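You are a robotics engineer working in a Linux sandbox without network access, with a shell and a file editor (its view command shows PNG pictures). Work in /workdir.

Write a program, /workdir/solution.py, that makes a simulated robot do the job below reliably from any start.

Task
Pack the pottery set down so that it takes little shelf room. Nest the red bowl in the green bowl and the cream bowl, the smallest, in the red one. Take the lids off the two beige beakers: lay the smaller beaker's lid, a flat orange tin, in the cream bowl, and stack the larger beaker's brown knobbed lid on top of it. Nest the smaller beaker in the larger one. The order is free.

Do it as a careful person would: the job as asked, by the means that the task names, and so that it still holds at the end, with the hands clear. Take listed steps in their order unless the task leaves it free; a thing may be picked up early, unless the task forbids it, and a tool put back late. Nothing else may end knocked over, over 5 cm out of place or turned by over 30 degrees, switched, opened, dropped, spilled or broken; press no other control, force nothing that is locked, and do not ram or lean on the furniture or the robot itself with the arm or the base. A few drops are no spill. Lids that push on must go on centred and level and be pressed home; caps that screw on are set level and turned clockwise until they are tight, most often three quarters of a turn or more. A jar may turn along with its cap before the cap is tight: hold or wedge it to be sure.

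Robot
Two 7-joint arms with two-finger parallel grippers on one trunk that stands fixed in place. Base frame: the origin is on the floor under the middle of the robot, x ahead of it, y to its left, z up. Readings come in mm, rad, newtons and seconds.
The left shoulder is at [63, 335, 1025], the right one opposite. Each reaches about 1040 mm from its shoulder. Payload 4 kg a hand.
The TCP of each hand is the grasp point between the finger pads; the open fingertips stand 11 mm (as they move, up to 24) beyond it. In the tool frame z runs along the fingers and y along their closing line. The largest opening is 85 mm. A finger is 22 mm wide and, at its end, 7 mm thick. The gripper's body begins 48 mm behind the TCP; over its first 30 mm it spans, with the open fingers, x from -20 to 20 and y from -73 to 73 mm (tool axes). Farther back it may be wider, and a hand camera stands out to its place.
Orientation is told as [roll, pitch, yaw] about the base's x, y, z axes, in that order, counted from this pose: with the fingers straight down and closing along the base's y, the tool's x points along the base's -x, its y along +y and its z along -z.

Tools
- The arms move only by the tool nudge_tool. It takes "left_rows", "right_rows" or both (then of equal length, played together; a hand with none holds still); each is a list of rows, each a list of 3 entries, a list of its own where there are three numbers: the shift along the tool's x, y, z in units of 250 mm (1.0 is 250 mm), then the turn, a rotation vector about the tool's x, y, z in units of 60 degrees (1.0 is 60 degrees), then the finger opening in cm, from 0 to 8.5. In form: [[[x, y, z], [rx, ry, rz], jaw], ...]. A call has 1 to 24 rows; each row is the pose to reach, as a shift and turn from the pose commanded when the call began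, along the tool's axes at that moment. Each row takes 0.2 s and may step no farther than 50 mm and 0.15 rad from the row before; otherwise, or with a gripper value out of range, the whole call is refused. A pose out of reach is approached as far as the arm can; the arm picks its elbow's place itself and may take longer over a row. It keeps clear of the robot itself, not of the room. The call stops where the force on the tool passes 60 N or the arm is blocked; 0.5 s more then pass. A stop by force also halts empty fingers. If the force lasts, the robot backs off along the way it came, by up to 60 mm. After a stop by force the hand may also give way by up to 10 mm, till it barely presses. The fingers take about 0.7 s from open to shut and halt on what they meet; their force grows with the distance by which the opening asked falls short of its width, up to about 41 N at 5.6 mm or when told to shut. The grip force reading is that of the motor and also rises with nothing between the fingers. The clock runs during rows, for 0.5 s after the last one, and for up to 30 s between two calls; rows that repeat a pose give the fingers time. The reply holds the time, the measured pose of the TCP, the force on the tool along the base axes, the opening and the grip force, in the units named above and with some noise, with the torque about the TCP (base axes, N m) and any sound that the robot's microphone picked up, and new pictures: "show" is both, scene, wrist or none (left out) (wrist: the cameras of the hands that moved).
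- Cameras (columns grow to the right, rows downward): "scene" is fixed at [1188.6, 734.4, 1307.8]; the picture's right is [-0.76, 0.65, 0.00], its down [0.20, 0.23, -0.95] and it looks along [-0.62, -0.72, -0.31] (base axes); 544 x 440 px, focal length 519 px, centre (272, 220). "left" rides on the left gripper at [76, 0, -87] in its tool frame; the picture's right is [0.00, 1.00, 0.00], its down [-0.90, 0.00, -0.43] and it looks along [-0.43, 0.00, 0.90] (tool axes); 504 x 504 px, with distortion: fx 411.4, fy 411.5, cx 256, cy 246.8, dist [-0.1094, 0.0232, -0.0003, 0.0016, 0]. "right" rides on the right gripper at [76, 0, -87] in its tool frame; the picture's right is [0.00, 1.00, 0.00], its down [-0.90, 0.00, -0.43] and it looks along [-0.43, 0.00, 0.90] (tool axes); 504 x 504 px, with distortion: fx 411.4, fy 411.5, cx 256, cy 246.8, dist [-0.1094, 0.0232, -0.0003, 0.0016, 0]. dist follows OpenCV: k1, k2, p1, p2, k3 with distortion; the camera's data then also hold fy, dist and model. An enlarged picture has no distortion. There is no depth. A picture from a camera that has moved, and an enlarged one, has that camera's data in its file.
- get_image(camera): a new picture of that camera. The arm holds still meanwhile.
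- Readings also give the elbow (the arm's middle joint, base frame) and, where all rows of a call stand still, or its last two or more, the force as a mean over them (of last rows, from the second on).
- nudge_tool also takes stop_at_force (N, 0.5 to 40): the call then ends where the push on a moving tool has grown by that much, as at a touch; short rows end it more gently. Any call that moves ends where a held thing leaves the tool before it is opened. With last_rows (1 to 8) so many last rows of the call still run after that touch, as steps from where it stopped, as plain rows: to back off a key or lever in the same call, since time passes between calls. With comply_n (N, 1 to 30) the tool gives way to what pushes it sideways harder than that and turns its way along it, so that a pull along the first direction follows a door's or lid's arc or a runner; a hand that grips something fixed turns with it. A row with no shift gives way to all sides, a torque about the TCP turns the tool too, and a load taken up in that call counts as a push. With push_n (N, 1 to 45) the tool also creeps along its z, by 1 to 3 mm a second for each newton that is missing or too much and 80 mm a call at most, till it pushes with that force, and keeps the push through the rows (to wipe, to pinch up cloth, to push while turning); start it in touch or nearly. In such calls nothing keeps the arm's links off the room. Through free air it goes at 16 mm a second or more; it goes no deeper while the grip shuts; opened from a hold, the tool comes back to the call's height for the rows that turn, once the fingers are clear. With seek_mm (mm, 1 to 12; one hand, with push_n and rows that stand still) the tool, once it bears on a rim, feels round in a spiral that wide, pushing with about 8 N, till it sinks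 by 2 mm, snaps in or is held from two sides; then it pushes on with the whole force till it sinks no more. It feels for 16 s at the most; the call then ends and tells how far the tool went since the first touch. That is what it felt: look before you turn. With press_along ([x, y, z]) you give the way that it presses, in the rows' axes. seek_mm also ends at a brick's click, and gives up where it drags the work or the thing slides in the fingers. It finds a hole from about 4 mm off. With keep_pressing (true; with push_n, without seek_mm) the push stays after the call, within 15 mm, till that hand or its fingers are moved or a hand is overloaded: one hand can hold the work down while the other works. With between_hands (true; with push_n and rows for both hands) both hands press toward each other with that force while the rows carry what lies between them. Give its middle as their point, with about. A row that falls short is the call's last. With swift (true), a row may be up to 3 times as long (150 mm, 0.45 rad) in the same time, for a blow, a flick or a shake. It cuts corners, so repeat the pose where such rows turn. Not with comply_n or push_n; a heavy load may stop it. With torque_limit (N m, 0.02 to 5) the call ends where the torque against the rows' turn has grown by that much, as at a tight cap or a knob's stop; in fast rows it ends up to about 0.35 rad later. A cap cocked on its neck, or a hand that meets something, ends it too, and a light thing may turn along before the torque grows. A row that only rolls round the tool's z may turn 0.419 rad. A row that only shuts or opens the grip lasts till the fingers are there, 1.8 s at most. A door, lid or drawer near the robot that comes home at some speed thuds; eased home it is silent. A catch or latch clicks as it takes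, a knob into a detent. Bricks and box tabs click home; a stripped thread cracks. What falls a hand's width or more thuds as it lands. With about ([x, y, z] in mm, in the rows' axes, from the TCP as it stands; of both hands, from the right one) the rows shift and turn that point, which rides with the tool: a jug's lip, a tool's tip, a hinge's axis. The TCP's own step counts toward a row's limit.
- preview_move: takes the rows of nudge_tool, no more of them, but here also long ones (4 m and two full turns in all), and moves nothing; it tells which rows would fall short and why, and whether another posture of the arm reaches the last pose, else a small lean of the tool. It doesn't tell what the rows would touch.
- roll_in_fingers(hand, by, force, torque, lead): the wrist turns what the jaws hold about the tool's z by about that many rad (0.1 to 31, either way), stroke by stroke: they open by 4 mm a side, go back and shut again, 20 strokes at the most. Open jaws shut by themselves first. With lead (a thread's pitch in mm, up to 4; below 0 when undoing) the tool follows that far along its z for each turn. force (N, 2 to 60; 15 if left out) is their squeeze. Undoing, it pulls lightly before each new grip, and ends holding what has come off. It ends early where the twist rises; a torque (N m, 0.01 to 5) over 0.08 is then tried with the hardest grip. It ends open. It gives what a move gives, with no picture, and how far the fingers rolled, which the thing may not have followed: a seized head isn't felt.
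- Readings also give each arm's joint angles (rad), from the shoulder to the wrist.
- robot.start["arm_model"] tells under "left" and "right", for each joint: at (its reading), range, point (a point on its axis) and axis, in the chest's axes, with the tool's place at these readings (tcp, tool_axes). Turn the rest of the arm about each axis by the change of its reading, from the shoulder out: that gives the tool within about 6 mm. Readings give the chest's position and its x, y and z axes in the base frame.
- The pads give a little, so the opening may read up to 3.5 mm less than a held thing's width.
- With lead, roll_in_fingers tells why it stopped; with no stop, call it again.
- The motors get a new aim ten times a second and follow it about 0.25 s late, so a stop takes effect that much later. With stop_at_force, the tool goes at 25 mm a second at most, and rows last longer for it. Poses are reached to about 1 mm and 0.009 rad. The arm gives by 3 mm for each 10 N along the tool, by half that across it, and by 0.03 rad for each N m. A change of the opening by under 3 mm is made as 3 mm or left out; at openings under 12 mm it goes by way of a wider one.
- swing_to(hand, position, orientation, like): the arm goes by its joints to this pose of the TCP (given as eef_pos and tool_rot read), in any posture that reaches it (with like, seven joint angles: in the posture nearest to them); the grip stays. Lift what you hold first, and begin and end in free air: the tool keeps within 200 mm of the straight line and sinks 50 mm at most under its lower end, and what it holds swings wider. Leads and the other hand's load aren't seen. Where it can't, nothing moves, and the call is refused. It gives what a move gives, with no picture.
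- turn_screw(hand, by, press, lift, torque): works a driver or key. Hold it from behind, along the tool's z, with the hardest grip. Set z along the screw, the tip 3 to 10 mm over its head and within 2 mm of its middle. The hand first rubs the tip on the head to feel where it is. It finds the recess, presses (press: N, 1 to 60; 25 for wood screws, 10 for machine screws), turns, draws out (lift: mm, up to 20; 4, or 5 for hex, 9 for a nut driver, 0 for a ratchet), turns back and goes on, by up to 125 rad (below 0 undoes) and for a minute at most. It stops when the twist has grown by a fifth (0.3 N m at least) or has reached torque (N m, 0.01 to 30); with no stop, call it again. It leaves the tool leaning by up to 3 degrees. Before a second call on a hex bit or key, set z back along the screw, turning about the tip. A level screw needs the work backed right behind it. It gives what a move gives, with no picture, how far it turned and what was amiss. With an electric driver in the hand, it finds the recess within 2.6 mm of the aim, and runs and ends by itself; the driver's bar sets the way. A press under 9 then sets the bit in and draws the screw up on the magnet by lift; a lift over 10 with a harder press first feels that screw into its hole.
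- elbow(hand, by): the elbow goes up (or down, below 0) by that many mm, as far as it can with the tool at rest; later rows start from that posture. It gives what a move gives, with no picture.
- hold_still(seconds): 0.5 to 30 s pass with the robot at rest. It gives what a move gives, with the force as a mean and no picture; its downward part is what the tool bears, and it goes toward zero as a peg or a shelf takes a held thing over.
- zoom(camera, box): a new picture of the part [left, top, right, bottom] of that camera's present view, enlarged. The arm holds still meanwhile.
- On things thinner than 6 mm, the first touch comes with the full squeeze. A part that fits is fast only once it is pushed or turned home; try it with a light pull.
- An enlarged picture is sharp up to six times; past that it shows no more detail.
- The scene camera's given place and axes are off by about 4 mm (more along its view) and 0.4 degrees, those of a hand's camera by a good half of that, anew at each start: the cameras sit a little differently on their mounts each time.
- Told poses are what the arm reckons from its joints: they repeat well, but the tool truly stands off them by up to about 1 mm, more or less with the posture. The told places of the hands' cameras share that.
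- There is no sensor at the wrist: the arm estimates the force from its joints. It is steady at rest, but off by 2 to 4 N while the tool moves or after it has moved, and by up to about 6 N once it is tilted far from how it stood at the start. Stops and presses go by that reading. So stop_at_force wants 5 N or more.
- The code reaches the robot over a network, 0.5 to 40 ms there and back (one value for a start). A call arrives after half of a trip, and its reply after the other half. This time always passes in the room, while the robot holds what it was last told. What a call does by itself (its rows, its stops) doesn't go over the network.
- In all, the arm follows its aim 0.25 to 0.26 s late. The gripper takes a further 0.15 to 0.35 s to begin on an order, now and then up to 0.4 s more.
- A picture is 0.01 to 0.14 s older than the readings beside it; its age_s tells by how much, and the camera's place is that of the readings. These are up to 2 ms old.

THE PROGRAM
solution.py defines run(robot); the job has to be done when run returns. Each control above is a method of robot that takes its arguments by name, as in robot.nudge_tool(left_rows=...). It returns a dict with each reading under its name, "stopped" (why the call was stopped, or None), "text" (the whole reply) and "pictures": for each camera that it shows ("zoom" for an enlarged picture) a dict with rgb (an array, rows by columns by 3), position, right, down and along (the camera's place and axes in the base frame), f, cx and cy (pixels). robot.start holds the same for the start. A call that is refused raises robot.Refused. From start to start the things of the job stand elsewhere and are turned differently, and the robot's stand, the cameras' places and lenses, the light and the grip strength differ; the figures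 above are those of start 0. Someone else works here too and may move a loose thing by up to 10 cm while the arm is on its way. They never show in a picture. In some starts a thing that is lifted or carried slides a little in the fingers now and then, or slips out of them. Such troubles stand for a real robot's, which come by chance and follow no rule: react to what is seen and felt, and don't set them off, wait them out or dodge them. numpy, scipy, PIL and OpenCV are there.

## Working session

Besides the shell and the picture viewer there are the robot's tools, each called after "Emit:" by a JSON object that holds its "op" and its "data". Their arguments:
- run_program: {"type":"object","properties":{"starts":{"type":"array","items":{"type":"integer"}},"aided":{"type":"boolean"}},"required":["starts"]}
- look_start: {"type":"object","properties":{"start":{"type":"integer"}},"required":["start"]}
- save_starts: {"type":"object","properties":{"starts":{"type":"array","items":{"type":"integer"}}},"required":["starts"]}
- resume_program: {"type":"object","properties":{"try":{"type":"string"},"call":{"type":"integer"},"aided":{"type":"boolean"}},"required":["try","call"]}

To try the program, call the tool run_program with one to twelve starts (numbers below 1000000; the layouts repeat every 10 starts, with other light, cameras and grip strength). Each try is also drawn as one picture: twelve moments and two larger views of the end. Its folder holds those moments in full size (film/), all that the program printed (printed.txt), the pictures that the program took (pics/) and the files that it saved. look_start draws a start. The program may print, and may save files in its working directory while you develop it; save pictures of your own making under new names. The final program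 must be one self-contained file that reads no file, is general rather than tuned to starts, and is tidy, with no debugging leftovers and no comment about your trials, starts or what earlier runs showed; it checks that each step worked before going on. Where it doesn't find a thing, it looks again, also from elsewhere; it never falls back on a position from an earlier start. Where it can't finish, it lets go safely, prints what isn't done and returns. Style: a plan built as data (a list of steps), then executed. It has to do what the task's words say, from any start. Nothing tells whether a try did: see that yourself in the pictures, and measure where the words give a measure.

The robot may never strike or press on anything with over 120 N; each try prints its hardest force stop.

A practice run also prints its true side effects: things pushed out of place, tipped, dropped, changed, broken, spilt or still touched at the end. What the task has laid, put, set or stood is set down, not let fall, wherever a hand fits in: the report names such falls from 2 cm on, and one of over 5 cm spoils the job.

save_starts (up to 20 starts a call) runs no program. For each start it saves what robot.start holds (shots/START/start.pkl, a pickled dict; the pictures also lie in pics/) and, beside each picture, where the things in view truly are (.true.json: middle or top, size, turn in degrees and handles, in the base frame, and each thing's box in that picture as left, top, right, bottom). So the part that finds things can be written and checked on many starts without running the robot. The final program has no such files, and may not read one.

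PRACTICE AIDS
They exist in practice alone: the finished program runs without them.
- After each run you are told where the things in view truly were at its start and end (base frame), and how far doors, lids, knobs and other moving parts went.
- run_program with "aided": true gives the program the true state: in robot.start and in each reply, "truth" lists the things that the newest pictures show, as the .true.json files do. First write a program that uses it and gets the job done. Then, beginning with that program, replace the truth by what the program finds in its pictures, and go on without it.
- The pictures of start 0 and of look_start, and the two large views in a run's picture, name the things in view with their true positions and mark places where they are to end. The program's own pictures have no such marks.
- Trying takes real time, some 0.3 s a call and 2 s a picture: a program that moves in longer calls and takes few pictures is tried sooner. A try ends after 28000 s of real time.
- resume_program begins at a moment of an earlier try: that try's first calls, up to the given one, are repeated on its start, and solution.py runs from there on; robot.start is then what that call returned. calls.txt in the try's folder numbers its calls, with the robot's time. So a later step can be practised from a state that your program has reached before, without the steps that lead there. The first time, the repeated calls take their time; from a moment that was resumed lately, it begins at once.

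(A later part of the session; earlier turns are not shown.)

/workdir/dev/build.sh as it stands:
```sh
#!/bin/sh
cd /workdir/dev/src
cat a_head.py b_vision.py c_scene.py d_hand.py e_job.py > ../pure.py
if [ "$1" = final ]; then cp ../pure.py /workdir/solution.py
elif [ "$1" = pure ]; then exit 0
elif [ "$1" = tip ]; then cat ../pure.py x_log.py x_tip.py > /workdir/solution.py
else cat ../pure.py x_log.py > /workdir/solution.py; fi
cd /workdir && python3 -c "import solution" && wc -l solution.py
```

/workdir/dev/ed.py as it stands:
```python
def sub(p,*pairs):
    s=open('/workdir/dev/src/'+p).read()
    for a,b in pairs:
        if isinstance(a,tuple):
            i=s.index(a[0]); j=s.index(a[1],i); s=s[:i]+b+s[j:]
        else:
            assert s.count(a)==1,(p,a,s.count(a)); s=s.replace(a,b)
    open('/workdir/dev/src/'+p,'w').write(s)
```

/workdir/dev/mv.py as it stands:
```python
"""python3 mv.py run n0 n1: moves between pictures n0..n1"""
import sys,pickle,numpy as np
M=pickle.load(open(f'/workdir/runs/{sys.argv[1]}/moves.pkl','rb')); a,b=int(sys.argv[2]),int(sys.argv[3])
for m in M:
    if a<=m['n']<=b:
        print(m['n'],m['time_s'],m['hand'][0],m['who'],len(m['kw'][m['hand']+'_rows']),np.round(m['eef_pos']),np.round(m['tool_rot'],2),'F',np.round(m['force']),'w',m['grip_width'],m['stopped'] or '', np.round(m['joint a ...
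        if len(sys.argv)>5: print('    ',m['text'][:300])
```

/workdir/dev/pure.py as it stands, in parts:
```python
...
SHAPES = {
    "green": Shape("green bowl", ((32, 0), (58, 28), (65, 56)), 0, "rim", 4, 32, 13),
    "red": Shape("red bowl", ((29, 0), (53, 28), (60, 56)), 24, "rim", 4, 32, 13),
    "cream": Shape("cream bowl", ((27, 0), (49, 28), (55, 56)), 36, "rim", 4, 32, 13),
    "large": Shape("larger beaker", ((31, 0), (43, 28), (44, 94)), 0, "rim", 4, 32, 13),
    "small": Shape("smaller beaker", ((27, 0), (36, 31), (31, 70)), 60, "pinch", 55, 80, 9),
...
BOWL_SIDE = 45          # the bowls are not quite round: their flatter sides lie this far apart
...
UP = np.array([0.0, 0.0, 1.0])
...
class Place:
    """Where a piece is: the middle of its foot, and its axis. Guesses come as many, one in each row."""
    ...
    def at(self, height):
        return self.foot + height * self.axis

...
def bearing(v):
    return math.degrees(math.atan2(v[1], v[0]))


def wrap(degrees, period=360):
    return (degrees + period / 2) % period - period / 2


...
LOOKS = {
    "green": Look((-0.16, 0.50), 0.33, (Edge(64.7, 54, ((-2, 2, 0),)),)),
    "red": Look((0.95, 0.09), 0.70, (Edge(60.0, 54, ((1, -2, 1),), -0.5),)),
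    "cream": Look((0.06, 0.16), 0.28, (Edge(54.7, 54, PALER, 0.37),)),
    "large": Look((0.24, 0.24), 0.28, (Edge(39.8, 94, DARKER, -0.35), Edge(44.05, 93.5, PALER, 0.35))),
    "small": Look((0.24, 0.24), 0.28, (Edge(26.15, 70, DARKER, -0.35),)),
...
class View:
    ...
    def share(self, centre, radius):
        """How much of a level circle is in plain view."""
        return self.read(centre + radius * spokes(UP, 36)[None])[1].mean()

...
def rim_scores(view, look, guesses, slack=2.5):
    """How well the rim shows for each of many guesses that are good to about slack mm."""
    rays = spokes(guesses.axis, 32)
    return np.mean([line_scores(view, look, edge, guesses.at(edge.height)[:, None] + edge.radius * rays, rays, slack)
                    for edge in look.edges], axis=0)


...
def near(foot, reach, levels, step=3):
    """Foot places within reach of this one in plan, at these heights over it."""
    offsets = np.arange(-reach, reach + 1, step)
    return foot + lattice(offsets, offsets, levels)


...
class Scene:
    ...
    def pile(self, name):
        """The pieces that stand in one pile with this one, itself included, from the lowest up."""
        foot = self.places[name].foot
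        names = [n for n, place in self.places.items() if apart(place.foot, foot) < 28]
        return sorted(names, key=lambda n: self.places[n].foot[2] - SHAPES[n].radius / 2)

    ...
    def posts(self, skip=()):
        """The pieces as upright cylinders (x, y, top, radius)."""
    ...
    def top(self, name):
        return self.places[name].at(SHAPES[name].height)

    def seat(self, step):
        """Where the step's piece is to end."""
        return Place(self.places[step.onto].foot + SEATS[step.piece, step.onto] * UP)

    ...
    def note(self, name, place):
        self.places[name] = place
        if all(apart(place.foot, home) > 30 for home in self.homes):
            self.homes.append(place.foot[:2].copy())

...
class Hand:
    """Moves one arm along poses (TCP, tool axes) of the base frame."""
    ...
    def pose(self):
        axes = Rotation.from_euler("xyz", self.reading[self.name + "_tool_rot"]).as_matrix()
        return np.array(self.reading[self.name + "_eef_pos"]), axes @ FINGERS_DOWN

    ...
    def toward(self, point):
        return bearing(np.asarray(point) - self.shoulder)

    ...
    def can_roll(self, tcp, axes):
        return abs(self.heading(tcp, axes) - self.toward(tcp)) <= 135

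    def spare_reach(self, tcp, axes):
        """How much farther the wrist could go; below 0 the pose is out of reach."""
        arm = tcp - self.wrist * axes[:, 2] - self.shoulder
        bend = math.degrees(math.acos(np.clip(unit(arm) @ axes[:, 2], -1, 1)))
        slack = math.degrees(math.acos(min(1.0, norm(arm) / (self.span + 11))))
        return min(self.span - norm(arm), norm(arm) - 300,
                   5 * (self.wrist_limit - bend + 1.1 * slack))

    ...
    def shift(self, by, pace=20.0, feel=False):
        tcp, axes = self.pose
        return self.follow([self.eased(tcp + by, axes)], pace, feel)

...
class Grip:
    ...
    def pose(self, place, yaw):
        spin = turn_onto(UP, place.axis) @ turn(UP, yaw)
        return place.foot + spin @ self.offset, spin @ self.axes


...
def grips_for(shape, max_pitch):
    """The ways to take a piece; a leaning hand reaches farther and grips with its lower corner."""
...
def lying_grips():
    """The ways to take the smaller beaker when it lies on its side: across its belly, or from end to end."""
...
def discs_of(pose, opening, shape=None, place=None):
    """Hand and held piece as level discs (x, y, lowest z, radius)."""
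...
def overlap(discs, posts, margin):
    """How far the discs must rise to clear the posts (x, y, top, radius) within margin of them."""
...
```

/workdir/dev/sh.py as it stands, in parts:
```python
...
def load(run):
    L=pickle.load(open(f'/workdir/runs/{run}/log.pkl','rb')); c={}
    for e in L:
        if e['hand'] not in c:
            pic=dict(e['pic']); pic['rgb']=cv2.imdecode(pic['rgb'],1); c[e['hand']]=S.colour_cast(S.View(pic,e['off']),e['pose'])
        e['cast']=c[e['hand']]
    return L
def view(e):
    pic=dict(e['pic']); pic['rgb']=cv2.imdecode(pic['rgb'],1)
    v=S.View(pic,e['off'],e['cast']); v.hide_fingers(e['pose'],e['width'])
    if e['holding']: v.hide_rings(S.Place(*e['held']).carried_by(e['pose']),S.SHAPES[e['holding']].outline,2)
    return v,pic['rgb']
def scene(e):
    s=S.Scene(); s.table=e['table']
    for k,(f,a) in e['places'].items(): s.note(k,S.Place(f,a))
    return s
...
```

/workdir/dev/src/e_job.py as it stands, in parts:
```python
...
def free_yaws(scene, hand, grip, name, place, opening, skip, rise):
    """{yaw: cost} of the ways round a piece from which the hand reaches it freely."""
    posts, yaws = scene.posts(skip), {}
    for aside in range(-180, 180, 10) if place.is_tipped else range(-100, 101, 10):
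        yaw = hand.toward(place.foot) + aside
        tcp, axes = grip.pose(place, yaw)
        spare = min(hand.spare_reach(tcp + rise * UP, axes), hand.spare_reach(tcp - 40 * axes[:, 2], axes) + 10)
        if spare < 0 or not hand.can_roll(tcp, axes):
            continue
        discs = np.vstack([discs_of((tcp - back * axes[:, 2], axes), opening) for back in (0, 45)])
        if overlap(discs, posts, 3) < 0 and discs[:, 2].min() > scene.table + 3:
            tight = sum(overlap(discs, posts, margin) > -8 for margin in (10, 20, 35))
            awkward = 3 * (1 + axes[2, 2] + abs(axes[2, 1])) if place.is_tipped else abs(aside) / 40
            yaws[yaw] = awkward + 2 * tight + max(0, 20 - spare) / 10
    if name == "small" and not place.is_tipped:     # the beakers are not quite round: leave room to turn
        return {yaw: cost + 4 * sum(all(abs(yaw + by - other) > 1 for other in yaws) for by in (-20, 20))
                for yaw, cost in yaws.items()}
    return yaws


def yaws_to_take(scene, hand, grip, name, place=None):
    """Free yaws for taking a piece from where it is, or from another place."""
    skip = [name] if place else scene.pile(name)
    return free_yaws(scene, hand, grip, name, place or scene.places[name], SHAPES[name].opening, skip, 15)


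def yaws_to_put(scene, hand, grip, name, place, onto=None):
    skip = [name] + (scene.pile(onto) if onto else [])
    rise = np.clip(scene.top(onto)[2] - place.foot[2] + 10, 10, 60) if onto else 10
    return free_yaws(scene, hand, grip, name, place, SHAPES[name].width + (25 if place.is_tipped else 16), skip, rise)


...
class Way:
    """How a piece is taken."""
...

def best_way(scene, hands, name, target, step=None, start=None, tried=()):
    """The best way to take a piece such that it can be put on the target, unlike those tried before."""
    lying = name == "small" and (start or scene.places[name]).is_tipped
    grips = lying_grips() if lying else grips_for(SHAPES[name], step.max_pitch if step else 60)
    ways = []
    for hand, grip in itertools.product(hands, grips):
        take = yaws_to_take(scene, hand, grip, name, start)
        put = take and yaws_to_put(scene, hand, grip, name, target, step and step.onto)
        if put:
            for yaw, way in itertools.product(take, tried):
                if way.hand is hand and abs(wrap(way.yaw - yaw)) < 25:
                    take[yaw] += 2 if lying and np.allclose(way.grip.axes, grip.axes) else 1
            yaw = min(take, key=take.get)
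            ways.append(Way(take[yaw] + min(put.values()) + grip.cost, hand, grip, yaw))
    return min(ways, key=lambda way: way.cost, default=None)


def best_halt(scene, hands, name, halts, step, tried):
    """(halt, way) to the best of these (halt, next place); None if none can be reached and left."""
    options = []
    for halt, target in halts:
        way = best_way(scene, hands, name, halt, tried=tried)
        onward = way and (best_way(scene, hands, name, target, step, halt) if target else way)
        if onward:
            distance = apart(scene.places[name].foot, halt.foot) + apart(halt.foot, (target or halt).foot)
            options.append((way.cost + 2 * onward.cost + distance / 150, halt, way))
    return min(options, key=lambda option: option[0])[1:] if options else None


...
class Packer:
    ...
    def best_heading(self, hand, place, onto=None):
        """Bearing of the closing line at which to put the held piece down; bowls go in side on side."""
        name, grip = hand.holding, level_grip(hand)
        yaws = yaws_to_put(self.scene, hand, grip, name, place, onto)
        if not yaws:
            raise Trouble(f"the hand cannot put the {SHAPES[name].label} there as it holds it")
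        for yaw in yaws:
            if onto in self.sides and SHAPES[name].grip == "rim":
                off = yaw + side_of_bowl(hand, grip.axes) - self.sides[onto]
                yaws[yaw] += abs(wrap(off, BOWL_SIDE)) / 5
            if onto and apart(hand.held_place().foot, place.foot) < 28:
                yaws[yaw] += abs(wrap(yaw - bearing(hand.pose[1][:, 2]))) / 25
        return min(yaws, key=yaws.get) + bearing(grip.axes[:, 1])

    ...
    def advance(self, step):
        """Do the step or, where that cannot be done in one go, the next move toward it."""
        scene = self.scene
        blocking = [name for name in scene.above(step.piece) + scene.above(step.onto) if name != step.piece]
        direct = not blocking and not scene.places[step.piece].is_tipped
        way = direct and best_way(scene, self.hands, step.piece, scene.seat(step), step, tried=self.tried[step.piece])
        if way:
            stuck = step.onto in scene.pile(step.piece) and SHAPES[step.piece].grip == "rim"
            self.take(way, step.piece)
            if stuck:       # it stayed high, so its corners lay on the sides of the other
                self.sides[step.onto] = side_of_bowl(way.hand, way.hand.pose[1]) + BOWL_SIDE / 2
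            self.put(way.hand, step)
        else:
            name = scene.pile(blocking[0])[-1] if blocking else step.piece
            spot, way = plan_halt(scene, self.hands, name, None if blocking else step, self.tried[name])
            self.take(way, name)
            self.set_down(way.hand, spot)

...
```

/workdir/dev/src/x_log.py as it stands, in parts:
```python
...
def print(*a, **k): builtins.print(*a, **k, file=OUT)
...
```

```bash
cd /workdir/dev; cat > /tmp/e12.py <<'E'
import sys; sys.path.insert(0,'/workdir/dev')
from ed import sub
sub('e_job.py',
('''        if spare < 0 or not hand.can_roll(tcp, axes):
''','''        if spare < (-20 if hand.holding else 0) or not hand.can_roll(tcp, axes):
'''),
(('def best_way','def best_halt'),'''def best_way(scene, hands, name, target, step=None, start=None, tried=(), side=None):
    """The best way to take a piece such that it can be put on the target, unlike those tried before.

    A bowl with a known flatter side is taken square on one, so that it does not turn as the fingers shut.
    """
    lying = name == "small" and (start or scene.places[name]).is_tipped
    grips = lying_grips() if lying else grips_for(SHAPES[name], step.max_pitch if step else 60)
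    ways = []
    for hand, grip in itertools.product(hands, grips):
        take = yaws_to_take(scene, hand, grip, name, start)
        put = take and yaws_to_put(scene, hand, grip, name, target, step and step.onto)
        for yaw, cost in take.items() if put else ():
            cost += min(put.values()) + grip.cost
            cost += sum(2 if lying and np.allclose(way.grip.axes, grip.axes) else 1
                        for way in tried if way.hand is hand and abs(wrap(way.yaw - yaw)) < 25)
            if side is not None:
                cost += abs(wrap(yaw + bearing(grip.axes[:, 1]) - side, BOWL_SIDE)) / 3
            ways.append(Way(cost, hand, grip, yaw))
    return min(ways, key=lambda way: way.cost, default=None)


'''),
('''abs(wrap(off, BOWL_SIDE)) / 5''','''abs(wrap(off, BOWL_SIDE)) / 3'''),
('''        way = direct and best_way(scene, self.hands, step.piece, scene.seat(step), step, tried=self.tried[step.piece])
''','''        way = direct and best_way(scene, self.hands, step.piece, scene.seat(step), step,
                                  tried=self.tried[step.piece], side=self.sides.get(step.piece))
'''),
('''way.hand.pose[1]) + BOWL_SIDE / 2
''','''way.hand.pose[1]) + BOWL_SIDE / 2
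                way.hand.shift(16 * UP, 10)
'''))
E
python3 /tmp/e12.py; ./build.sh; grep -n "def bring" -A8 src/e_job.py | head -12
```

```text
1629 solution.py
333:    def bring(self, hand, step):
334-        """Carry the held piece over its seat, looking at the seat on the way; return the heading."""
335-        scene = self.scene
336-        heading = self.best_heading(hand, scene.seat(step), step.onto)
337-        if apart(hand.held_place().foot, scene.seat(step).foot) < 28:
338-            if abs(wrap(heading - bearing(hand.pose[1][:, 1]))) < 40:
339-                return heading
340-        for distance in (85, 120, 170):
341-            planned = scene.seat(step)
```

Emit:
{"op": "run_program", "data": {"starts": [150,151,154,156,159,160,163,164,166,169,91,88], "aided": true}}

```text
start 150: the program ran to its end; ended at 192 s after 139 calls; force stops 0; side effects: none; picture: runs/029_start150/film.png
truly, at the start (base frame, mm): stoneware bowl middle [641.0, 11.0, 878.0], turned 156.0 degrees; stoneware bowl middle [809.0, -210.0, 878.0], turned -13.0 degrees; stoneware bowl middle [689.0, 364.0, 878.0], turned 147.0 degrees; tin of encaustic wax middle [846.0, -31.0, 935.0], turned 38.0 degrees; teapot lid middle [656.0, -272.0, 964.0], turned -64.0 degrees; bisque beaker middle [846.0, -31.0, 885.0], turned 38.0 degrees; bisque beaker middle [656.0, -272.0, 897.0], turned -64.0 degrees
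truly, at the end (base frame, mm): stoneware bowl middle [805.0, -208.0, 884.0], turned 120.0 degrees; stoneware bowl middle [805.0, -208.0, 878.0], turned -16.0 degrees; stoneware bowl middle [805.0, -208.0, 890.0], turned 123.0 degrees; tin of encaustic wax middle [805.0, -208.0, 895.0], turned 22.0 degrees; teapot lid middle [805.0, -207.0, 930.0], turned -61.0 degrees; bisque beaker middle [655.0, -274.0, 892.0], turned 2.0 degrees; bisque beaker middle [654.0, -274.0, 897.0], turned -65.0 degrees
red:r0  #11 check red 0,1,10 done False
red:r15 cream:l45 tin:r35 lid:r20 small:r30  #46 held small d 2,-1,-9 tilt 1 err 2,-1,-10 w 55.1
The set is packed.

start 151: the program ran to its end; ended at 191 s after 142 calls; force stops 0; side effects: none; picture: runs/029_start151/film.png
truly, at the start (base frame, mm): stoneware bowl middle [678.0, 171.0, 878.0], turned -109.0 degrees; stoneware bowl middle [799.0, -67.0, 878.0], turned 66.0 degrees; stoneware bowl middle [787.0, 482.0, 878.0], turned 137.0 degrees; tin of encaustic wax middle [861.0, 103.0, 935.0], turned -103.0 degrees; teapot lid middle [805.0, -236.0, 964.0], turned -94.0 degrees; bisque beaker middle [861.0, 103.0, 885.0], turned -103.0 degrees; bisque beaker middle [805.0, -236.0, 897.0], turned -94.0 degrees
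truly, at the end (base frame, mm): stoneware bowl middle [799.0, -70.0, 884.0], turned -154.0 degrees; stoneware bowl middle [799.0, -70.0, 878.0], turned 70.0 degrees; stoneware bowl middle [799.0, -70.0, 890.0], turned 114.0 degrees; tin of encaustic wax middle [799.0, -70.0, 895.0], turned -119.0 degrees; teapot lid middle [799.0, -68.0, 930.0], turned -82.0 degrees; bisque beaker middle [805.0, -235.0, 891.0], turned -105.0 degrees; bisque beaker middle [805.0, -235.0, 897.0], turned -93.0 degrees
red:r0  #11 check red -1,-1,8 done False
red:r5 cream:l25 tin:l35 lid:r25 small:r45 The set is packed.

start 154: the program ran to its end; ended at 257 s after 179 calls; force stops 0; side effects: none; picture: runs/029_start154/film.png
truly, at the start (base frame, mm): stoneware bowl middle [791.0, 299.0, 878.0], turned 8.0 degrees; stoneware bowl middle [736.0, -68.0, 878.0], turned -97.0 degrees; stoneware bowl middle [798.0, 518.0, 878.0], turned -52.0 degrees; tin of encaustic wax middle [884.0, -12.0, 935.0], turned 89.0 degrees; teapot lid middle [656.0, -439.0, 964.0], turned -71.0 degrees; bisque beaker middle [884.0, -12.0, 885.0], turned 89.0 degrees; bisque beaker middle [656.0, -439.0, 897.0], turned -71.0 degrees
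truly, at the end (base frame, mm): stoneware bowl middle [724.0, -88.0, 884.0], turned -11.0 degrees; stoneware bowl middle [724.0, -88.0, 878.0], turned -98.0 degrees; stoneware bowl middle [724.0, -88.0, 890.0], turned -103.0 degrees; tin of encaustic wax middle [724.0, -88.0, 895.0], turned 88.0 degrees; teapot lid middle [724.0, -89.0, 930.0], turned -42.0 degrees; bisque beaker middle [653.0, -439.0, 891.0], turned 52.0 degrees; bisque beaker middle [653.0, -439.0, 897.0], turned -71.0 degrees
red:l0  #8 held red d -2,5,-1 tilt 1 err 1,7,-2 w 3.5
cream:l0  #16 held cream NOT FOUND
 #17 held cream NOT FOUND
 #18 held cream NOT FOUND
 #19 held cream NOT FOUND
 #20 held cream NOT FOUND
Looking again: the cream bowl does not go into its seat.
 #21 held cream NOT FOUND
 #22 release cream d 10,66,0 tilt 0 err 0,0,-1
cream:l0 tin:r40 lid:r10 small:r40  #53 take small d -50,31,0 tilt 0 err 14,-9,0
Looking again: the smaller beaker has moved.
small:r30  #62 held small d 4,-4,-9 tilt 3 err 3,-3,-9 w 56.5
 #63 held small d -3,1,-3 tilt 2 err 2,-1,-10 w 54.5
The set is packed.

start 156: the program ran to its end; ended at 250 s after 176 calls; force stops 0; side effects: none; picture: runs/029_start156/film.png
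truly, at the start (base frame, mm): stoneware bowl middle [715.0, 110.0, 878.0], turned 2.0 degrees; stoneware bowl middle [832.0, -76.0, 878.0], turned 81.0 degrees; stoneware bowl middle [836.0, 282.0, 878.0], turned -179.0 degrees; tin of encaustic wax middle [881.0, 73.0, 935.0], turned 100.0 degrees; teapot lid middle [683.0, -234.0, 964.0], turned -4.0 degrees; bisque beaker middle [881.0, 73.0, 885.0], turned 100.0 degrees; bisque beaker middle [683.0, -234.0, 897.0], turned -4.0 degrees
truly, at the end (base frame, mm): stoneware bowl middle [833.0, -80.0, 884.0], turned -17.0 degrees; stoneware bowl middle [833.0, -80.0, 878.0], turned 77.0 degrees; stoneware bowl middle [833.0, -80.0, 890.0], turned 120.0 degrees; tin of encaustic wax middle [833.0, -79.0, 895.0], turned 87.0 degrees; teapot lid middle [834.0, -80.0, 930.0], turned 5.0 degrees; bisque beaker middle [681.0, -235.0, 891.0], turned 65.0 degrees; bisque beaker middle [681.0, -234.0, 897.0], turned 1.0 degrees
red:r15 cream:l35  #19 check cream 1,-1,9 done False
cream:r20 tin:l40 lid:r30 small:l35 Looking again: the larger beaker is not where it was.
small:r15 The set is packed.

start 159: the program ran to its end; ended at 235 s after 166 calls; force stops 0; side effects: none; picture: runs/029_start159/film.png
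truly, at the start (base frame, mm): stoneware bowl middle [653.0, 132.0, 878.0], turned 26.0 degrees; stoneware bowl middle [765.0, -187.0, 878.0], turned 78.0 degrees; stoneware bowl middle [776.0, 336.0, 878.0], turned -122.0 degrees; tin of encaustic wax middle [850.0, -29.0, 935.0], turned 89.0 degrees; teapot lid middle [820.0, -371.0, 964.0], turned -140.0 degrees; bisque beaker middle [850.0, -29.0, 885.0], turned 89.0 degrees; bisque beaker middle [820.0, -371.0, 897.0], turned -140.0 degrees
truly, at the end (base frame, mm): stoneware bowl middle [765.0, -187.0, 884.0], turned -15.0 degrees; stoneware bowl middle [765.0, -187.0, 878.0], turned 77.0 degrees; stoneware bowl middle [766.0, -187.0, 890.0], turned -151.0 degrees; tin of encaustic wax middle [766.0, -187.0, 895.0], turned 85.0 degrees; teapot lid middle [767.0, -191.0, 930.0], turned -123.0 degrees; bisque beaker middle [818.0, -369.0, 892.0], turned 40.0 degrees; bisque beaker middle [818.0, -370.0, 897.0], turned -139.0 degrees
truly, parts that move: bag sealer timer dial turns from 0 (shut) to 180 (open) degrees: 0 at the start, 0 to 0 on the way, 0 at the end
red:r0  #11 check red -1,-2,6 done False
red:r5 cream:l35 tin:r35  #33 release tin d -1,1,-7 tilt 4 err 3,-2,-6
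 #33 check tin -1,2,-7 done True
lid:r20  #38 bring tin NOT FOUND
 #39 bring tin d 2,-6,0 tilt 0 err 4,-7,-6
 #42 release lid d 0,-1,10 tilt 0 err 0,-2,5
 #42 check lid 0,0,10 done True
small:r35 Looking again: the smaller beaker slipped out of the fingers.
 #49 survey table 850.2701506561804 missing set() bad {'tin': '1,-6,-5'}
small:r35  #60 inspect lid d 0,0,2 tilt 1 err 0,-2,6
 #60 check lid 0,0,12 done True
The set is packed.

start 160: the program ran to its end; ended at 198 s after 144 calls; force stops 0; side effects: none; picture: runs/029_start160/film.png
truly, at the start (base frame, mm): stoneware bowl middle [641.0, 11.0, 878.0], turned 156.0 degrees; stoneware bowl middle [809.0, -210.0, 878.0], turned -13.0 degrees; stoneware bowl middle [689.0, 364.0, 878.0], turned 147.0 degrees; tin of encaustic wax middle [846.0, -31.0, 935.0], turned 38.0 degrees; teapot lid middle [656.0, -272.0, 964.0], turned -64.0 degrees; bisque beaker middle [846.0, -31.0, 885.0], turned 38.0 degrees; bisque beaker middle [656.0, -272.0, 897.0], turned -64.0 degrees
truly, at the end (base frame, mm): stoneware bowl middle [807.0, -211.0, 884.0], turned 119.0 degrees; stoneware bowl middle [807.0, -212.0, 878.0], turned -13.0 degrees; stoneware bowl middle [807.0, -211.0, 890.0], turned 123.0 degrees; tin of encaustic wax middle [806.0, -211.0, 896.0], turned 12.0 degrees; teapot lid middle [806.0, -209.0, 931.0], turned -61.0 degrees; bisque beaker middle [655.0, -269.0, 892.0], turned -9.0 degrees; bisque beaker middle [654.0, -270.0, 897.0], turned -62.0 degrees
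red:r0  #11 check red -1,0,10 done False
red:r10 cream:l45 tin:r35  #33 release tin d 1,2,-6 tilt 3 err 1,-1,-5
 #33 check tin 1,1,-6 done True
lid:r20  #38 bring tin d -1,1,0 tilt 8 err 1,-1,-5
 #41 check lid 0,0,8 done True
small:r30  #46 held small d 8,-3,-9 tilt 6 err 4,-2,-10 w 56.8
 #50 held small d 5,-1,-11 tilt 2 err 2,-1,-11 w 56.4
 #52 check lid 0,0,8 done True
The set is packed.

start 163: the program ran to its end; ended at 207 s after 142 calls; force stops 0; side effects: none; picture: runs/029_start163/film.png
truly, at the start (base frame, mm): stoneware bowl middle [649.0, 222.0, 878.0], turned 133.0 degrees; stoneware bowl middle [661.0, -18.0, 878.0], turned -126.0 degrees; stoneware bowl middle [714.0, 579.0, 878.0], turned 36.0 degrees; tin of encaustic wax middle [809.0, 31.0, 935.0], turned -158.0 degrees; teapot lid middle [764.0, -417.0, 964.0], turned 19.0 degrees; bisque beaker middle [809.0, 31.0, 885.0], turned -158.0 degrees; bisque beaker middle [764.0, -417.0, 897.0], turned 19.0 degrees
truly, at the end (base frame, mm): stoneware bowl middle [658.0, -21.0, 884.0], turned 101.0 degrees; stoneware bowl middle [658.0, -21.0, 878.0], turned -127.0 degrees; stoneware bowl middle [658.0, -21.0, 890.0], turned -32.0 degrees; tin of encaustic wax middle [658.0, -21.0, 896.0], turned -168.0 degrees; teapot lid middle [659.0, -21.0, 931.0], turned 53.0 degrees; bisque beaker middle [762.0, -416.0, 892.0], turned -168.0 degrees; bisque beaker middle [761.0, -416.0, 897.0], turned 19.0 degrees
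red:l0  #11 check red 1,1,10 done False
red:r0 cream:l0 tin:l30 lid:r15 small:r30 The set is packed.

start 164: the program ran to its end; ended at 1034 s after 339 calls; force stops 0; side effects: bisque ware tipped; picture: runs/029_start164/film.png
truly, at the start (base frame, mm): stoneware bowl middle [791.0, 299.0, 878.0], turned 8.0 degrees; stoneware bowl middle [736.0, -68.0, 878.0], turned -97.0 degrees; stoneware bowl middle [798.0, 518.0, 878.0], turned -52.0 degrees; tin of encaustic wax middle [884.0, -12.0, 935.0], turned 89.0 degrees; teapot lid middle [656.0, -439.0, 964.0], turned -71.0 degrees; bisque beaker middle [884.0, -12.0, 885.0], turned 89.0 degrees; bisque beaker middle [656.0, -439.0, 897.0], turned -71.0 degrees
truly, at the end (base frame, mm): stoneware bowl middle [736.0, -68.0, 884.0], turned -3.0 degrees; stoneware bowl middle [736.0, -68.0, 878.0], turned -96.0 degrees; stoneware bowl middle [736.0, -68.0, 890.0], turned -97.0 degrees; tin of encaustic wax middle [736.0, -68.0, 895.0], turned 79.0 degrees; teapot lid middle [736.0, -67.0, 930.0], turned -40.0 degrees; bisque beaker middle [827.0, -16.0, 882.0], turned 63.0 degrees; bisque beaker middle [656.0, -439.0, 897.0], turned -71.0 degrees
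red:l0 cream:l15 tin:r40 lid:r15 small:r40 Looking again: the smaller beaker slipped out of the fingers.
Looking again: there is no way to carry the smaller beaker.
Looking again: there is no way to carry the smaller beaker.
Looking again: there is no way to carry the smaller beaker.
Looking again: there is no way to carry the smaller beaker.
Looking again: there is no way to carry the smaller beaker.
Looking again: there is no way to carry the smaller beaker.
Looking again: there is no way to carry the smaller beaker.
Looking again: there is no way to carry the smaller beaker.
Looking again:  ...  beaker.
Looking again: there is no way to carry the smaller beaker.
Looking again: there is no way to carry the smaller beaker.
Looking again: there is no way to carry the smaller beaker.
Not done: put the smaller beaker in or on the larger beaker.

start 166: the program ran to its end; ended at 213 s after 144 calls; force stops 0; side effects: none; picture: runs/029_start166/film.png
truly, at the start (base frame, mm): stoneware bowl middle [715.0, 110.0, 878.0], turned 2.0 degrees; stoneware bowl middle [832.0, -76.0, 878.0], turned 81.0 degrees; stoneware bowl middle [836.0, 282.0, 878.0], turned -179.0 degrees; tin of encaustic wax middle [881.0, 73.0, 935.0], turned 100.0 degrees; teapot lid middle [683.0, -234.0, 964.0], turned -4.0 degrees; bisque beaker middle [881.0, 73.0, 885.0], turned 100.0 degrees; bisque beaker middle [683.0, -234.0, 897.0], turned -4.0 degrees
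truly, at the end (base frame, mm): stoneware bowl middle [832.0, -77.0, 884.0], turned -6.0 degrees; stoneware bowl middle [832.0, -76.0, 878.0], turned 80.0 degrees; stoneware bowl middle [832.0, -76.0, 890.0], turned -146.0 degrees; tin of encaustic wax middle [832.0, -76.0, 895.0], turned 90.0 degrees; teapot lid middle [833.0, -76.0, 930.0], turned 5.0 degrees; bisque beaker middle [683.0, -230.0, 892.0], turned 55.0 degrees; bisque beaker middle [683.0, -231.0, 897.0], turned -3.0 degrees
red:r15 cream:l35  #13 take cream d -69,-3,0 tilt 0 err 0,2,1
Looking again: the cream bowl has moved.
cream:l35 tin:l40 lid:r30 small:l35 The set is packed.

start 169: the program ran to its end; ended at 172 s after 123 calls; force stops 0; side effects: none; picture: runs/029_start169/film.png
truly, at the start (base frame, mm): stoneware bowl middle [653.0, 132.0, 878.0], turned 26.0 degrees; stoneware bowl middle [765.0, -187.0, 878.0], turned 78.0 degrees; stoneware bowl middle [776.0, 336.0, 878.0], turned -122.0 degrees; tin of encaustic wax middle [850.0, -29.0, 935.0], turned 89.0 degrees; teapot lid middle [820.0, -371.0, 964.0], turned -140.0 degrees; bisque beaker middle [850.0, -29.0, 885.0], turned 89.0 degrees; bisque beaker middle [820.0, -371.0, 897.0], turned -140.0 degrees
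truly, at the end (base frame, mm): stoneware bowl middle [765.0, -188.0, 884.0], turned -10.0 degrees; stoneware bowl middle [764.0, -187.0, 878.0], turned 78.0 degrees; stoneware bowl middle [764.0, -188.0, 890.0], turned 173.0 degrees; tin of encaustic wax middle [764.0, -188.0, 895.0], turned 78.0 degrees; teapot lid middle [766.0, -190.0, 930.0], turned -124.0 degrees; bisque beaker middle [821.0, -370.0, 892.0], turned 87.0 degrees; bisque beaker middle [821.0, -370.0, 897.0], turned -140.0 degrees
red:r0 cream:l35 tin:r35 lid:r20 small:r35 The set is packed.

start 91: the program ran to its end; ended at 228 s after 157 calls; force stops 0; side effects: none; picture: runs/029_start91/film.png
truly, at the start (base frame, mm): stoneware bowl middle [678.0, 171.0, 878.0], turned -109.0 degrees; stoneware bowl middle [799.0, -67.0, 878.0], turned 66.0 degrees; stoneware bowl middle [787.0, 482.0, 878.0], turned 137.0 degrees; tin of encaustic wax middle [861.0, 103.0, 935.0], turned -103.0 degrees; teapot lid middle [805.0, -236.0, 964.0], turned -94.0 degrees; bisque beaker middle [861.0, 103.0, 885.0], turned -103.0 degrees; bisque beaker middle [805.0, -236.0, 897.0], turned -94.0 degrees
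truly, at the end (base frame, mm): stoneware bowl middle [794.0, -65.0, 884.0], turned -113.0 degrees; stoneware bowl middle [795.0, -65.0, 878.0], turned 66.0 degrees; stoneware bowl middle [794.0, -65.0, 890.0], turned 110.0 degrees; tin of encaustic wax middle [795.0, -65.0, 896.0], turned -113.0 degrees; teapot lid middle [792.0, -64.0, 931.0], turned -81.0 degrees; bisque beaker middle [802.0, -237.0, 892.0], turned -96.0 degrees; bisque beaker middle [802.0, -237.0, 897.0], turned -95.0 degrees
red:r0  #5 take red d 52,68,0 tilt 0 err -5,-7,1
Looking again: the red bowl has moved.
red:l25  #17 check red 0,0,10 done False
red:r5 cream:l25 tin:l35 lid:r20 small:r45 The set is packed.

start 88: the program ran to its end; ended at 183 s after 136 calls; force stops 0; side effects: none; picture: runs/029_start88/film.png
truly, at the start (base frame, mm): stoneware bowl middle [701.0, 50.0, 878.0], turned -2.0 degrees; stoneware bowl middle [827.0, -124.0, 878.0], turned -25.0 degrees; stoneware bowl middle [763.0, 309.0, 878.0], turned 166.0 degrees; tin of encaustic wax middle [883.0, 176.0, 935.0], turned 82.0 degrees; teapot lid middle [832.0, -299.0, 964.0], turned 75.0 degrees; bisque beaker middle [883.0, 176.0, 885.0], turned 82.0 degrees; bisque beaker middle [832.0, -299.0, 897.0], turned 75.0 degrees
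truly, at the end (base frame, mm): stoneware bowl middle [824.0, -126.0, 884.0], turned 16.0 degrees; stoneware bowl middle [823.0, -126.0, 878.0], turned -27.0 degrees; stoneware bowl middle [824.0, -126.0, 890.0], turned 111.0 degrees; tin of encaustic wax middle [823.0, -126.0, 895.0], turned 58.0 degrees; teapot lid middle [822.0, -125.0, 930.0], turned 87.0 degrees; bisque beaker middle [830.0, -298.0, 891.0], turned 65.0 degrees; bisque beaker middle [830.0, -298.0, 897.0], turned 75.0 degrees
red:r0  #11 check red 1,1,11 done False
red:r5 cream:l40 tin:l40 lid:r25 small:r55 The set is packed.
```

```bash
cd /workdir/dev; python3 sh.py 029_start154 15 16 17 20 21 22 | cut -c1-200; python3 mv.py 029_start154 15 18 | cut -c1-150; python3 -c "
import pickle;L=pickle.load(open('/workdir/runs/029_start154/log.pkl','rb'));print([(i,L[i]['now'].get('cream',{}).get('tilt'),L[i]['width']) for i in range(14,23)])"
```

```text
15 take [744. 505. 929.] {'red': [736, -69, 884], 'green': [736, -69, 878], 'cream': [794, 516, 891], 'tin': [884, -12, 935], 'lid': [656, -439, 964], 'small': [884, -12, 885], 'large': [656, -439, 89
16 bring [736.  37. 992.] {'red': [736, -69, 884], 'green': [736, -69, 878], 'cream': [787, 22, 941], 'tin': [884, -12, 935], 'lid': [656, -439, 964], 'small': [884, -12, 885], 'large': [656, -439, 89
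17 bring [694. -34. 989.] {'red': [725, -86, 884], 'green': [725, -86, 878], 'cream': [754, -37, 950], 'tin': [884, -12, 935], 'lid': [656, -439, 964], 'small': [884, -12, 885], 'large': [656, -439, 8
20 lower [693. -36. 987.] {'red': [724, -88, 884], 'green': [724, -88, 878], 'cream': [754, -39, 951], 'tin': [884, -12, 935], 'lid': [656, -439, 964], 'small': [884, -12, 885], 'large': [656, -439, 8
21 set_down [712. 128. 942.] {'red': [724, -88, 884], 'green': [724, -88, 878], 'cream': [769, 148, 903], 'tin': [884, -12, 935], 'lid': [656, -439, 964], 'small': [884, -12, 885], 'large': [656, -439
22 release [ 696.  133. 1038.] {'red': [724, -88, 884], 'green': [724, -88, 878], 'cream': [772, 181, 878], 'tin': [884, -12, 935], 'lid': [656, -439, 964], 'small': [884, -12, 885], 'large': [656, -4
15 78.3 l set_jaw<take<take<advance 3 [745. 505. 916.] [-0.21  0.    1.82] F [-1.  0.  1.] w 3.5  
15 79.2 l follow<shift<take<take 2 [744. 505. 929.] [-0.2   0.    1.82] F [-2.  1. -5.] w 3.5  
16 83.6 l follow<travel<bring<put 18 [736.  37. 992.] [-0.24  0.    0.91] F [-1.  1. -4.] w 4.5  
17 85.0 l follow<travel<bring<put 4 [694. -34. 989.] [-0.2   0.    0.92] F [ 1.  3. -2.] w 4.0  
18 85.8 l follow<lower<put<advance 1 [694. -36. 990.] [-0.2   0.02  0.91] F [ 1.  4. -2.] w 4.0  
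18 87.2 l follow<lower<put<advance 10 [692. -37. 985.] [-0.21  0.01  0.91] F [ 0. -0. -3.] w 3.5 stopped in row 4 (left hand): the force on the tool c
[(14, 0, 31.5), (15, 0, 3.5), (16, 29, 4.5), (17, 54, 4.0), (18, 59, 3.5), (19, 59, 3.5), (20, 59, 3.5), (21, 55, 3.5), (22, 0, 85.2)]
```

View /tmp/m.png

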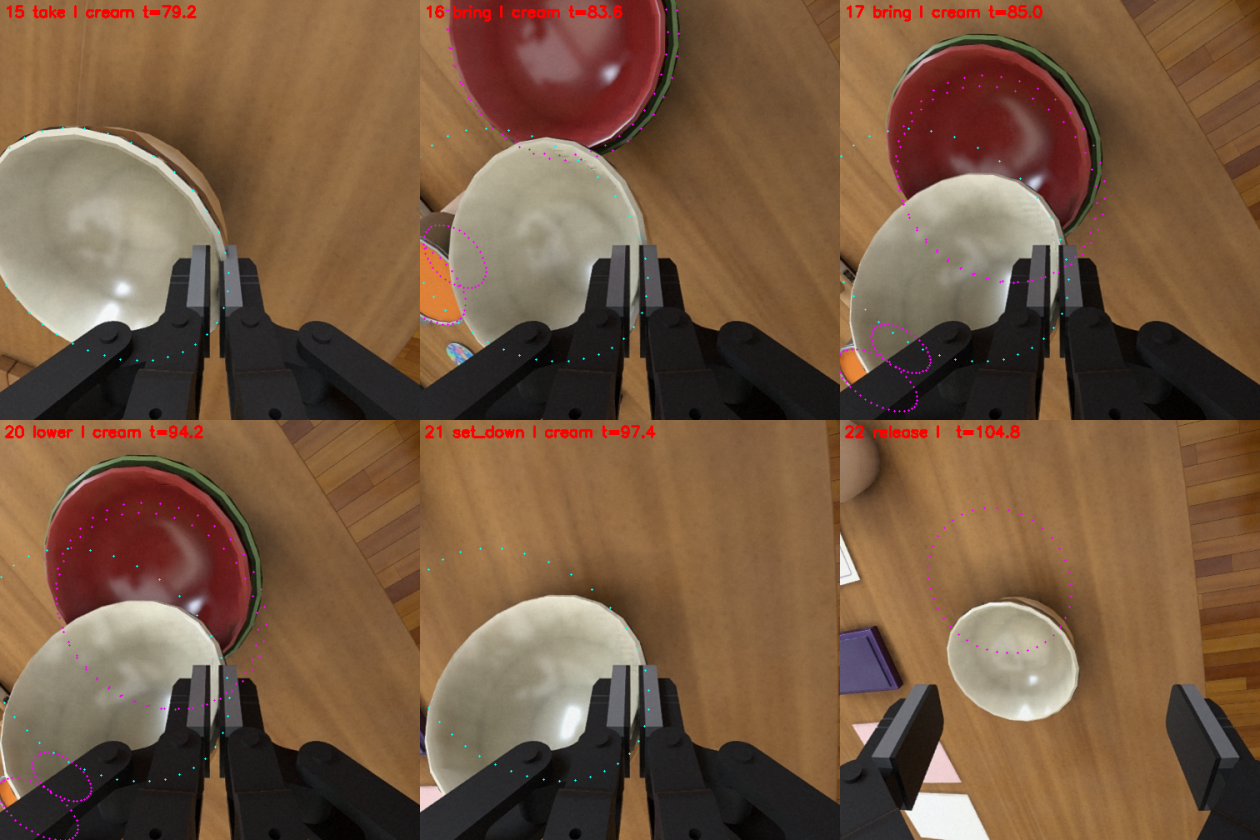

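```bash
cd /workdir/dev; grep -c "held .* NOT FOUND" ../runs/02[2-9]*/all.txt | grep -v ":0" | sed 's/..\/runs\///;s/\/all.txt//' | tr '\n' ' '; echo; grep -h "held \(red\|cream\|tin\|lid\) NOT" ../runs/02[2-9]*/all.txt | wc -l; python3 - <<'E'
import pickle,numpy as np
L=pickle.load(open('/workdir/runs/029_start156/log.pkl','rb'))
for i,e in enumerate(L):
    if e['holding']=='small' or i>48: print(i,e['kind'],e['holding'],e['width'],{k:e['now'][k]['centre'] for k in('small','large') if k in e['now']},np.round(e['places']['large'][0]))
    if i>56: break
L=pickle.load(open('/workdir/runs/029_start164/log.pkl','rb')); print([(i,e['kind']) for i,e in enumerate(L)][38:50])
E
python3 sh.py 029_start164 47 48 | cut -c1-40; cp /tmp/m.png /tmp/m1.png;  python3 sh.py 029_start159 33 38 | cut -c1-60; python3 -c "
import cv2,numpy as np
cv2.imwrite('/tmp/m.png',np.vstack([cv2.imread('/tmp/m1.png'),cv2.imread('/tmp/m.png')]))"
```

```text
025_start110:2 026_start120:2 026_start123:2 027_start127:4 027_start128:2 027_start129:1 027_start131:2 027_start134:2 027_start135:2 029_start154:6 
7
45 take small 55.2 {'small': [882.0, 73.0, 899.0], 'large': [683.0, -234.0, 897.0]} [ 685. -238.  850.]
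46 bring small 55.2 {'small': [698.0, -153.0, 993.0], 'large': [683.0, -234.0, 897.0]} [ 685. -238.  850.]
47 bring small 55.2 {'small': [683.0, -233.0, 990.0], 'large': [683.0, -234.0, 897.0]} [ 684. -233.  850.]
48 lower small 55.2 {'small': [683.0, -234.0, 949.0], 'large': [683.0, -234.0, 897.0]} [ 684. -233.  850.]
49 lower small 55.2 {'small': [682.0, -234.0, 951.0], 'large': [683.0, -234.0, 897.0]} [ 684. -233.  850.]
50 set_down small 55.2 {'small': [706.0, 24.0, 910.0], 'large': [683.0, -234.0, 897.0]} [ 684. -233.  850.]
51 release None 85.2 {'small': [708.0, 23.0, 885.0], 'large': [683.0, -234.0, 897.0]} [ 684. -233.  850.]
52 survey None 85.2 {'small': [708.0, 23.0, 885.0], 'large': [683.0, -234.0, 897.0]} [ 684. -233.  850.]
53 survey None 85.2 {'small': [708.0, 23.0, 885.0], 'large': [683.0, -234.0, 897.0]} [ 684. -233.  850.]
54 survey None 85.2 {'small': [708.0, 23.0, 885.0], 'large': [683.0, -234.0, 897.0]} [ 684. -233.  850.]
55 survey None 85.2 {'small': [708.0, 23.0, 885.0], 'large': [683.0, -234.0, 897.0]} [ 684. -233.  850.]
56 take None 80.5 {'small': [708.0, 23.0, 885.0], 'large': [683.0, -234.0, 897.0]} [ 684. -233.  850.]
57 take None 80.5 {'small': [708.0, 23.0, 885.0], 'large': [683.0, -234.0, 897.0]} [ 684. -233.  850.]
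[(38, 'take'), (39, 'take'), (40, 'survey'), (41, 'survey'), (42, 'survey'), (43, 'survey'), (44, 'survey'), (45, 'survey'), (46, 'survey'), (47, 'survey'), (48, 'survey'), (49, 'survey')]
47 survey [ 583. -455. 1280.] {'red': [7
48 survey [ 583. -164. 1280.] {'red': [7
33 release [ 713. -199. 1028.] {'red': [765, -187, 884], 'gr
38 bring [ 806. -263.  997.] {'red': [765, -187, 884], 'gree
```

View /tmp/m.png

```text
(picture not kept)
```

```bash
cd /workdir/dev; cat > q.py <<'E'
from sh import *
import types
st=pickle.load(open('/workdir/shots/4/start.pkl','rb')); R=types.SimpleNamespace(start=st); hands=[S.Hand(R,'left'),S.Hand(R,'right')]
L=load('029_start164'); sc=scene(L[5])
for k,(f,a) in L[48]['places'].items(): sc.note(k,S.Place(f,a))
p=sc.places['small']; print(np.round(p.at(35)),p.tilt,S.bearing(p.axis),hands[0].span,hands[0].wrist,sc.pile('small'))
for h in hands:
    for g in S.lying_grips():
        y=S.yaws_to_take(sc,h,g,'small')
        if y: print(h.name,np.round(g.offset),np.round(g.axes[:,2],2),np.round(g.axes[:,1],2),len(y))
g=list(S.lying_grips())[-2:]
for h in hands:
  for gg in g:
    rows=[]
    for a in range(-180,180,10):
        tcp,ax=gg.pose(p,h.toward(p.foot)+a)
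        if ax[2,2]<-0.4:
            d=np.vstack([S.discs_of((tcp-b*ax[:,2],ax),80) for b in(0,45)])
            rows.append((round(np.degrees(np.arccos(-ax[2,2]))),round(h.spare_reach(tcp+15*S.UP,ax)),int(h.can_roll(tcp,ax)),round(max(S.overlap(d,sc.posts(['small']),3),-99))))
    print(h.name,rows)
v=view(load('029_start156')[49])[0]; s=scene(load('029_start156')[49])
print(v.share(s.top('large'),44),S.rim_scores(v,S.LOOKS['large'],S.Place(S.near(s.places['large'].foot,9,(0,)))).max())
E
python3 q.py
```

```text
[827. -15. 880.] 78.30683569561484 153.91982001608636 724.2994244212061 309.5021970842857 ['small']
left [(12, -201, 1, -99), (16, -202, 1, -99), (25, -203, 1, -99), (34, -203, 1, -99), (43, -203, 1, -99), (53, -202, 1, -99), (62, -201, 1, -99), (59, -185, 1, 36), (49, -188, 1, 24), (40, -191, 1, 11), (30, -194, 1, 1), (22, -197, 1, -8), (14, -199, 1, -28)]
left [(12, -201, 1, -70), (16, -202, 1, -88), (25, -203, 1, -99), (34, -203, 1, -99), (43, -203, 1, -99), (53, -202, 1, -99), (62, -201, 1, -99), (59, -185, 1, 63), (49, -188, 1, 30), (40, -191, 1, 11), (30, -194, 1, 1), (22, -197, 1, -8), (14, -199, 1, -28)]
right [(48, -330, 1, -99), (58, -351, 1, -99), (64, 62, 1, 42), (54, 34, 1, 30), (44, 1, 1, 13), (35, -37, 1, 9), (26, -77, 1, -7), (17, -118, 1, -20), (12, -160, 1, -50), (14, -200, 1, -99), (21, -238, 1, -99), (29, -272, 1, -99), (39, -303, 1, -99)]
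right [(48, -330, 1, -99), (58, -351, 1, -99), (64, 62, 0, 75), (54, 34, 0, 42), (44, 1, 0, 16), (35, -37, 0, 9), (26, -77, 0, -7), (17, -118, 0, -20), (12, -160, 0, -50), (14, -200, 0, -83), (21, -238, 0, -99), (29, -272, 1, -99), (39, -303, 1, -99)]
0.3333333333333333 0.3140944
```

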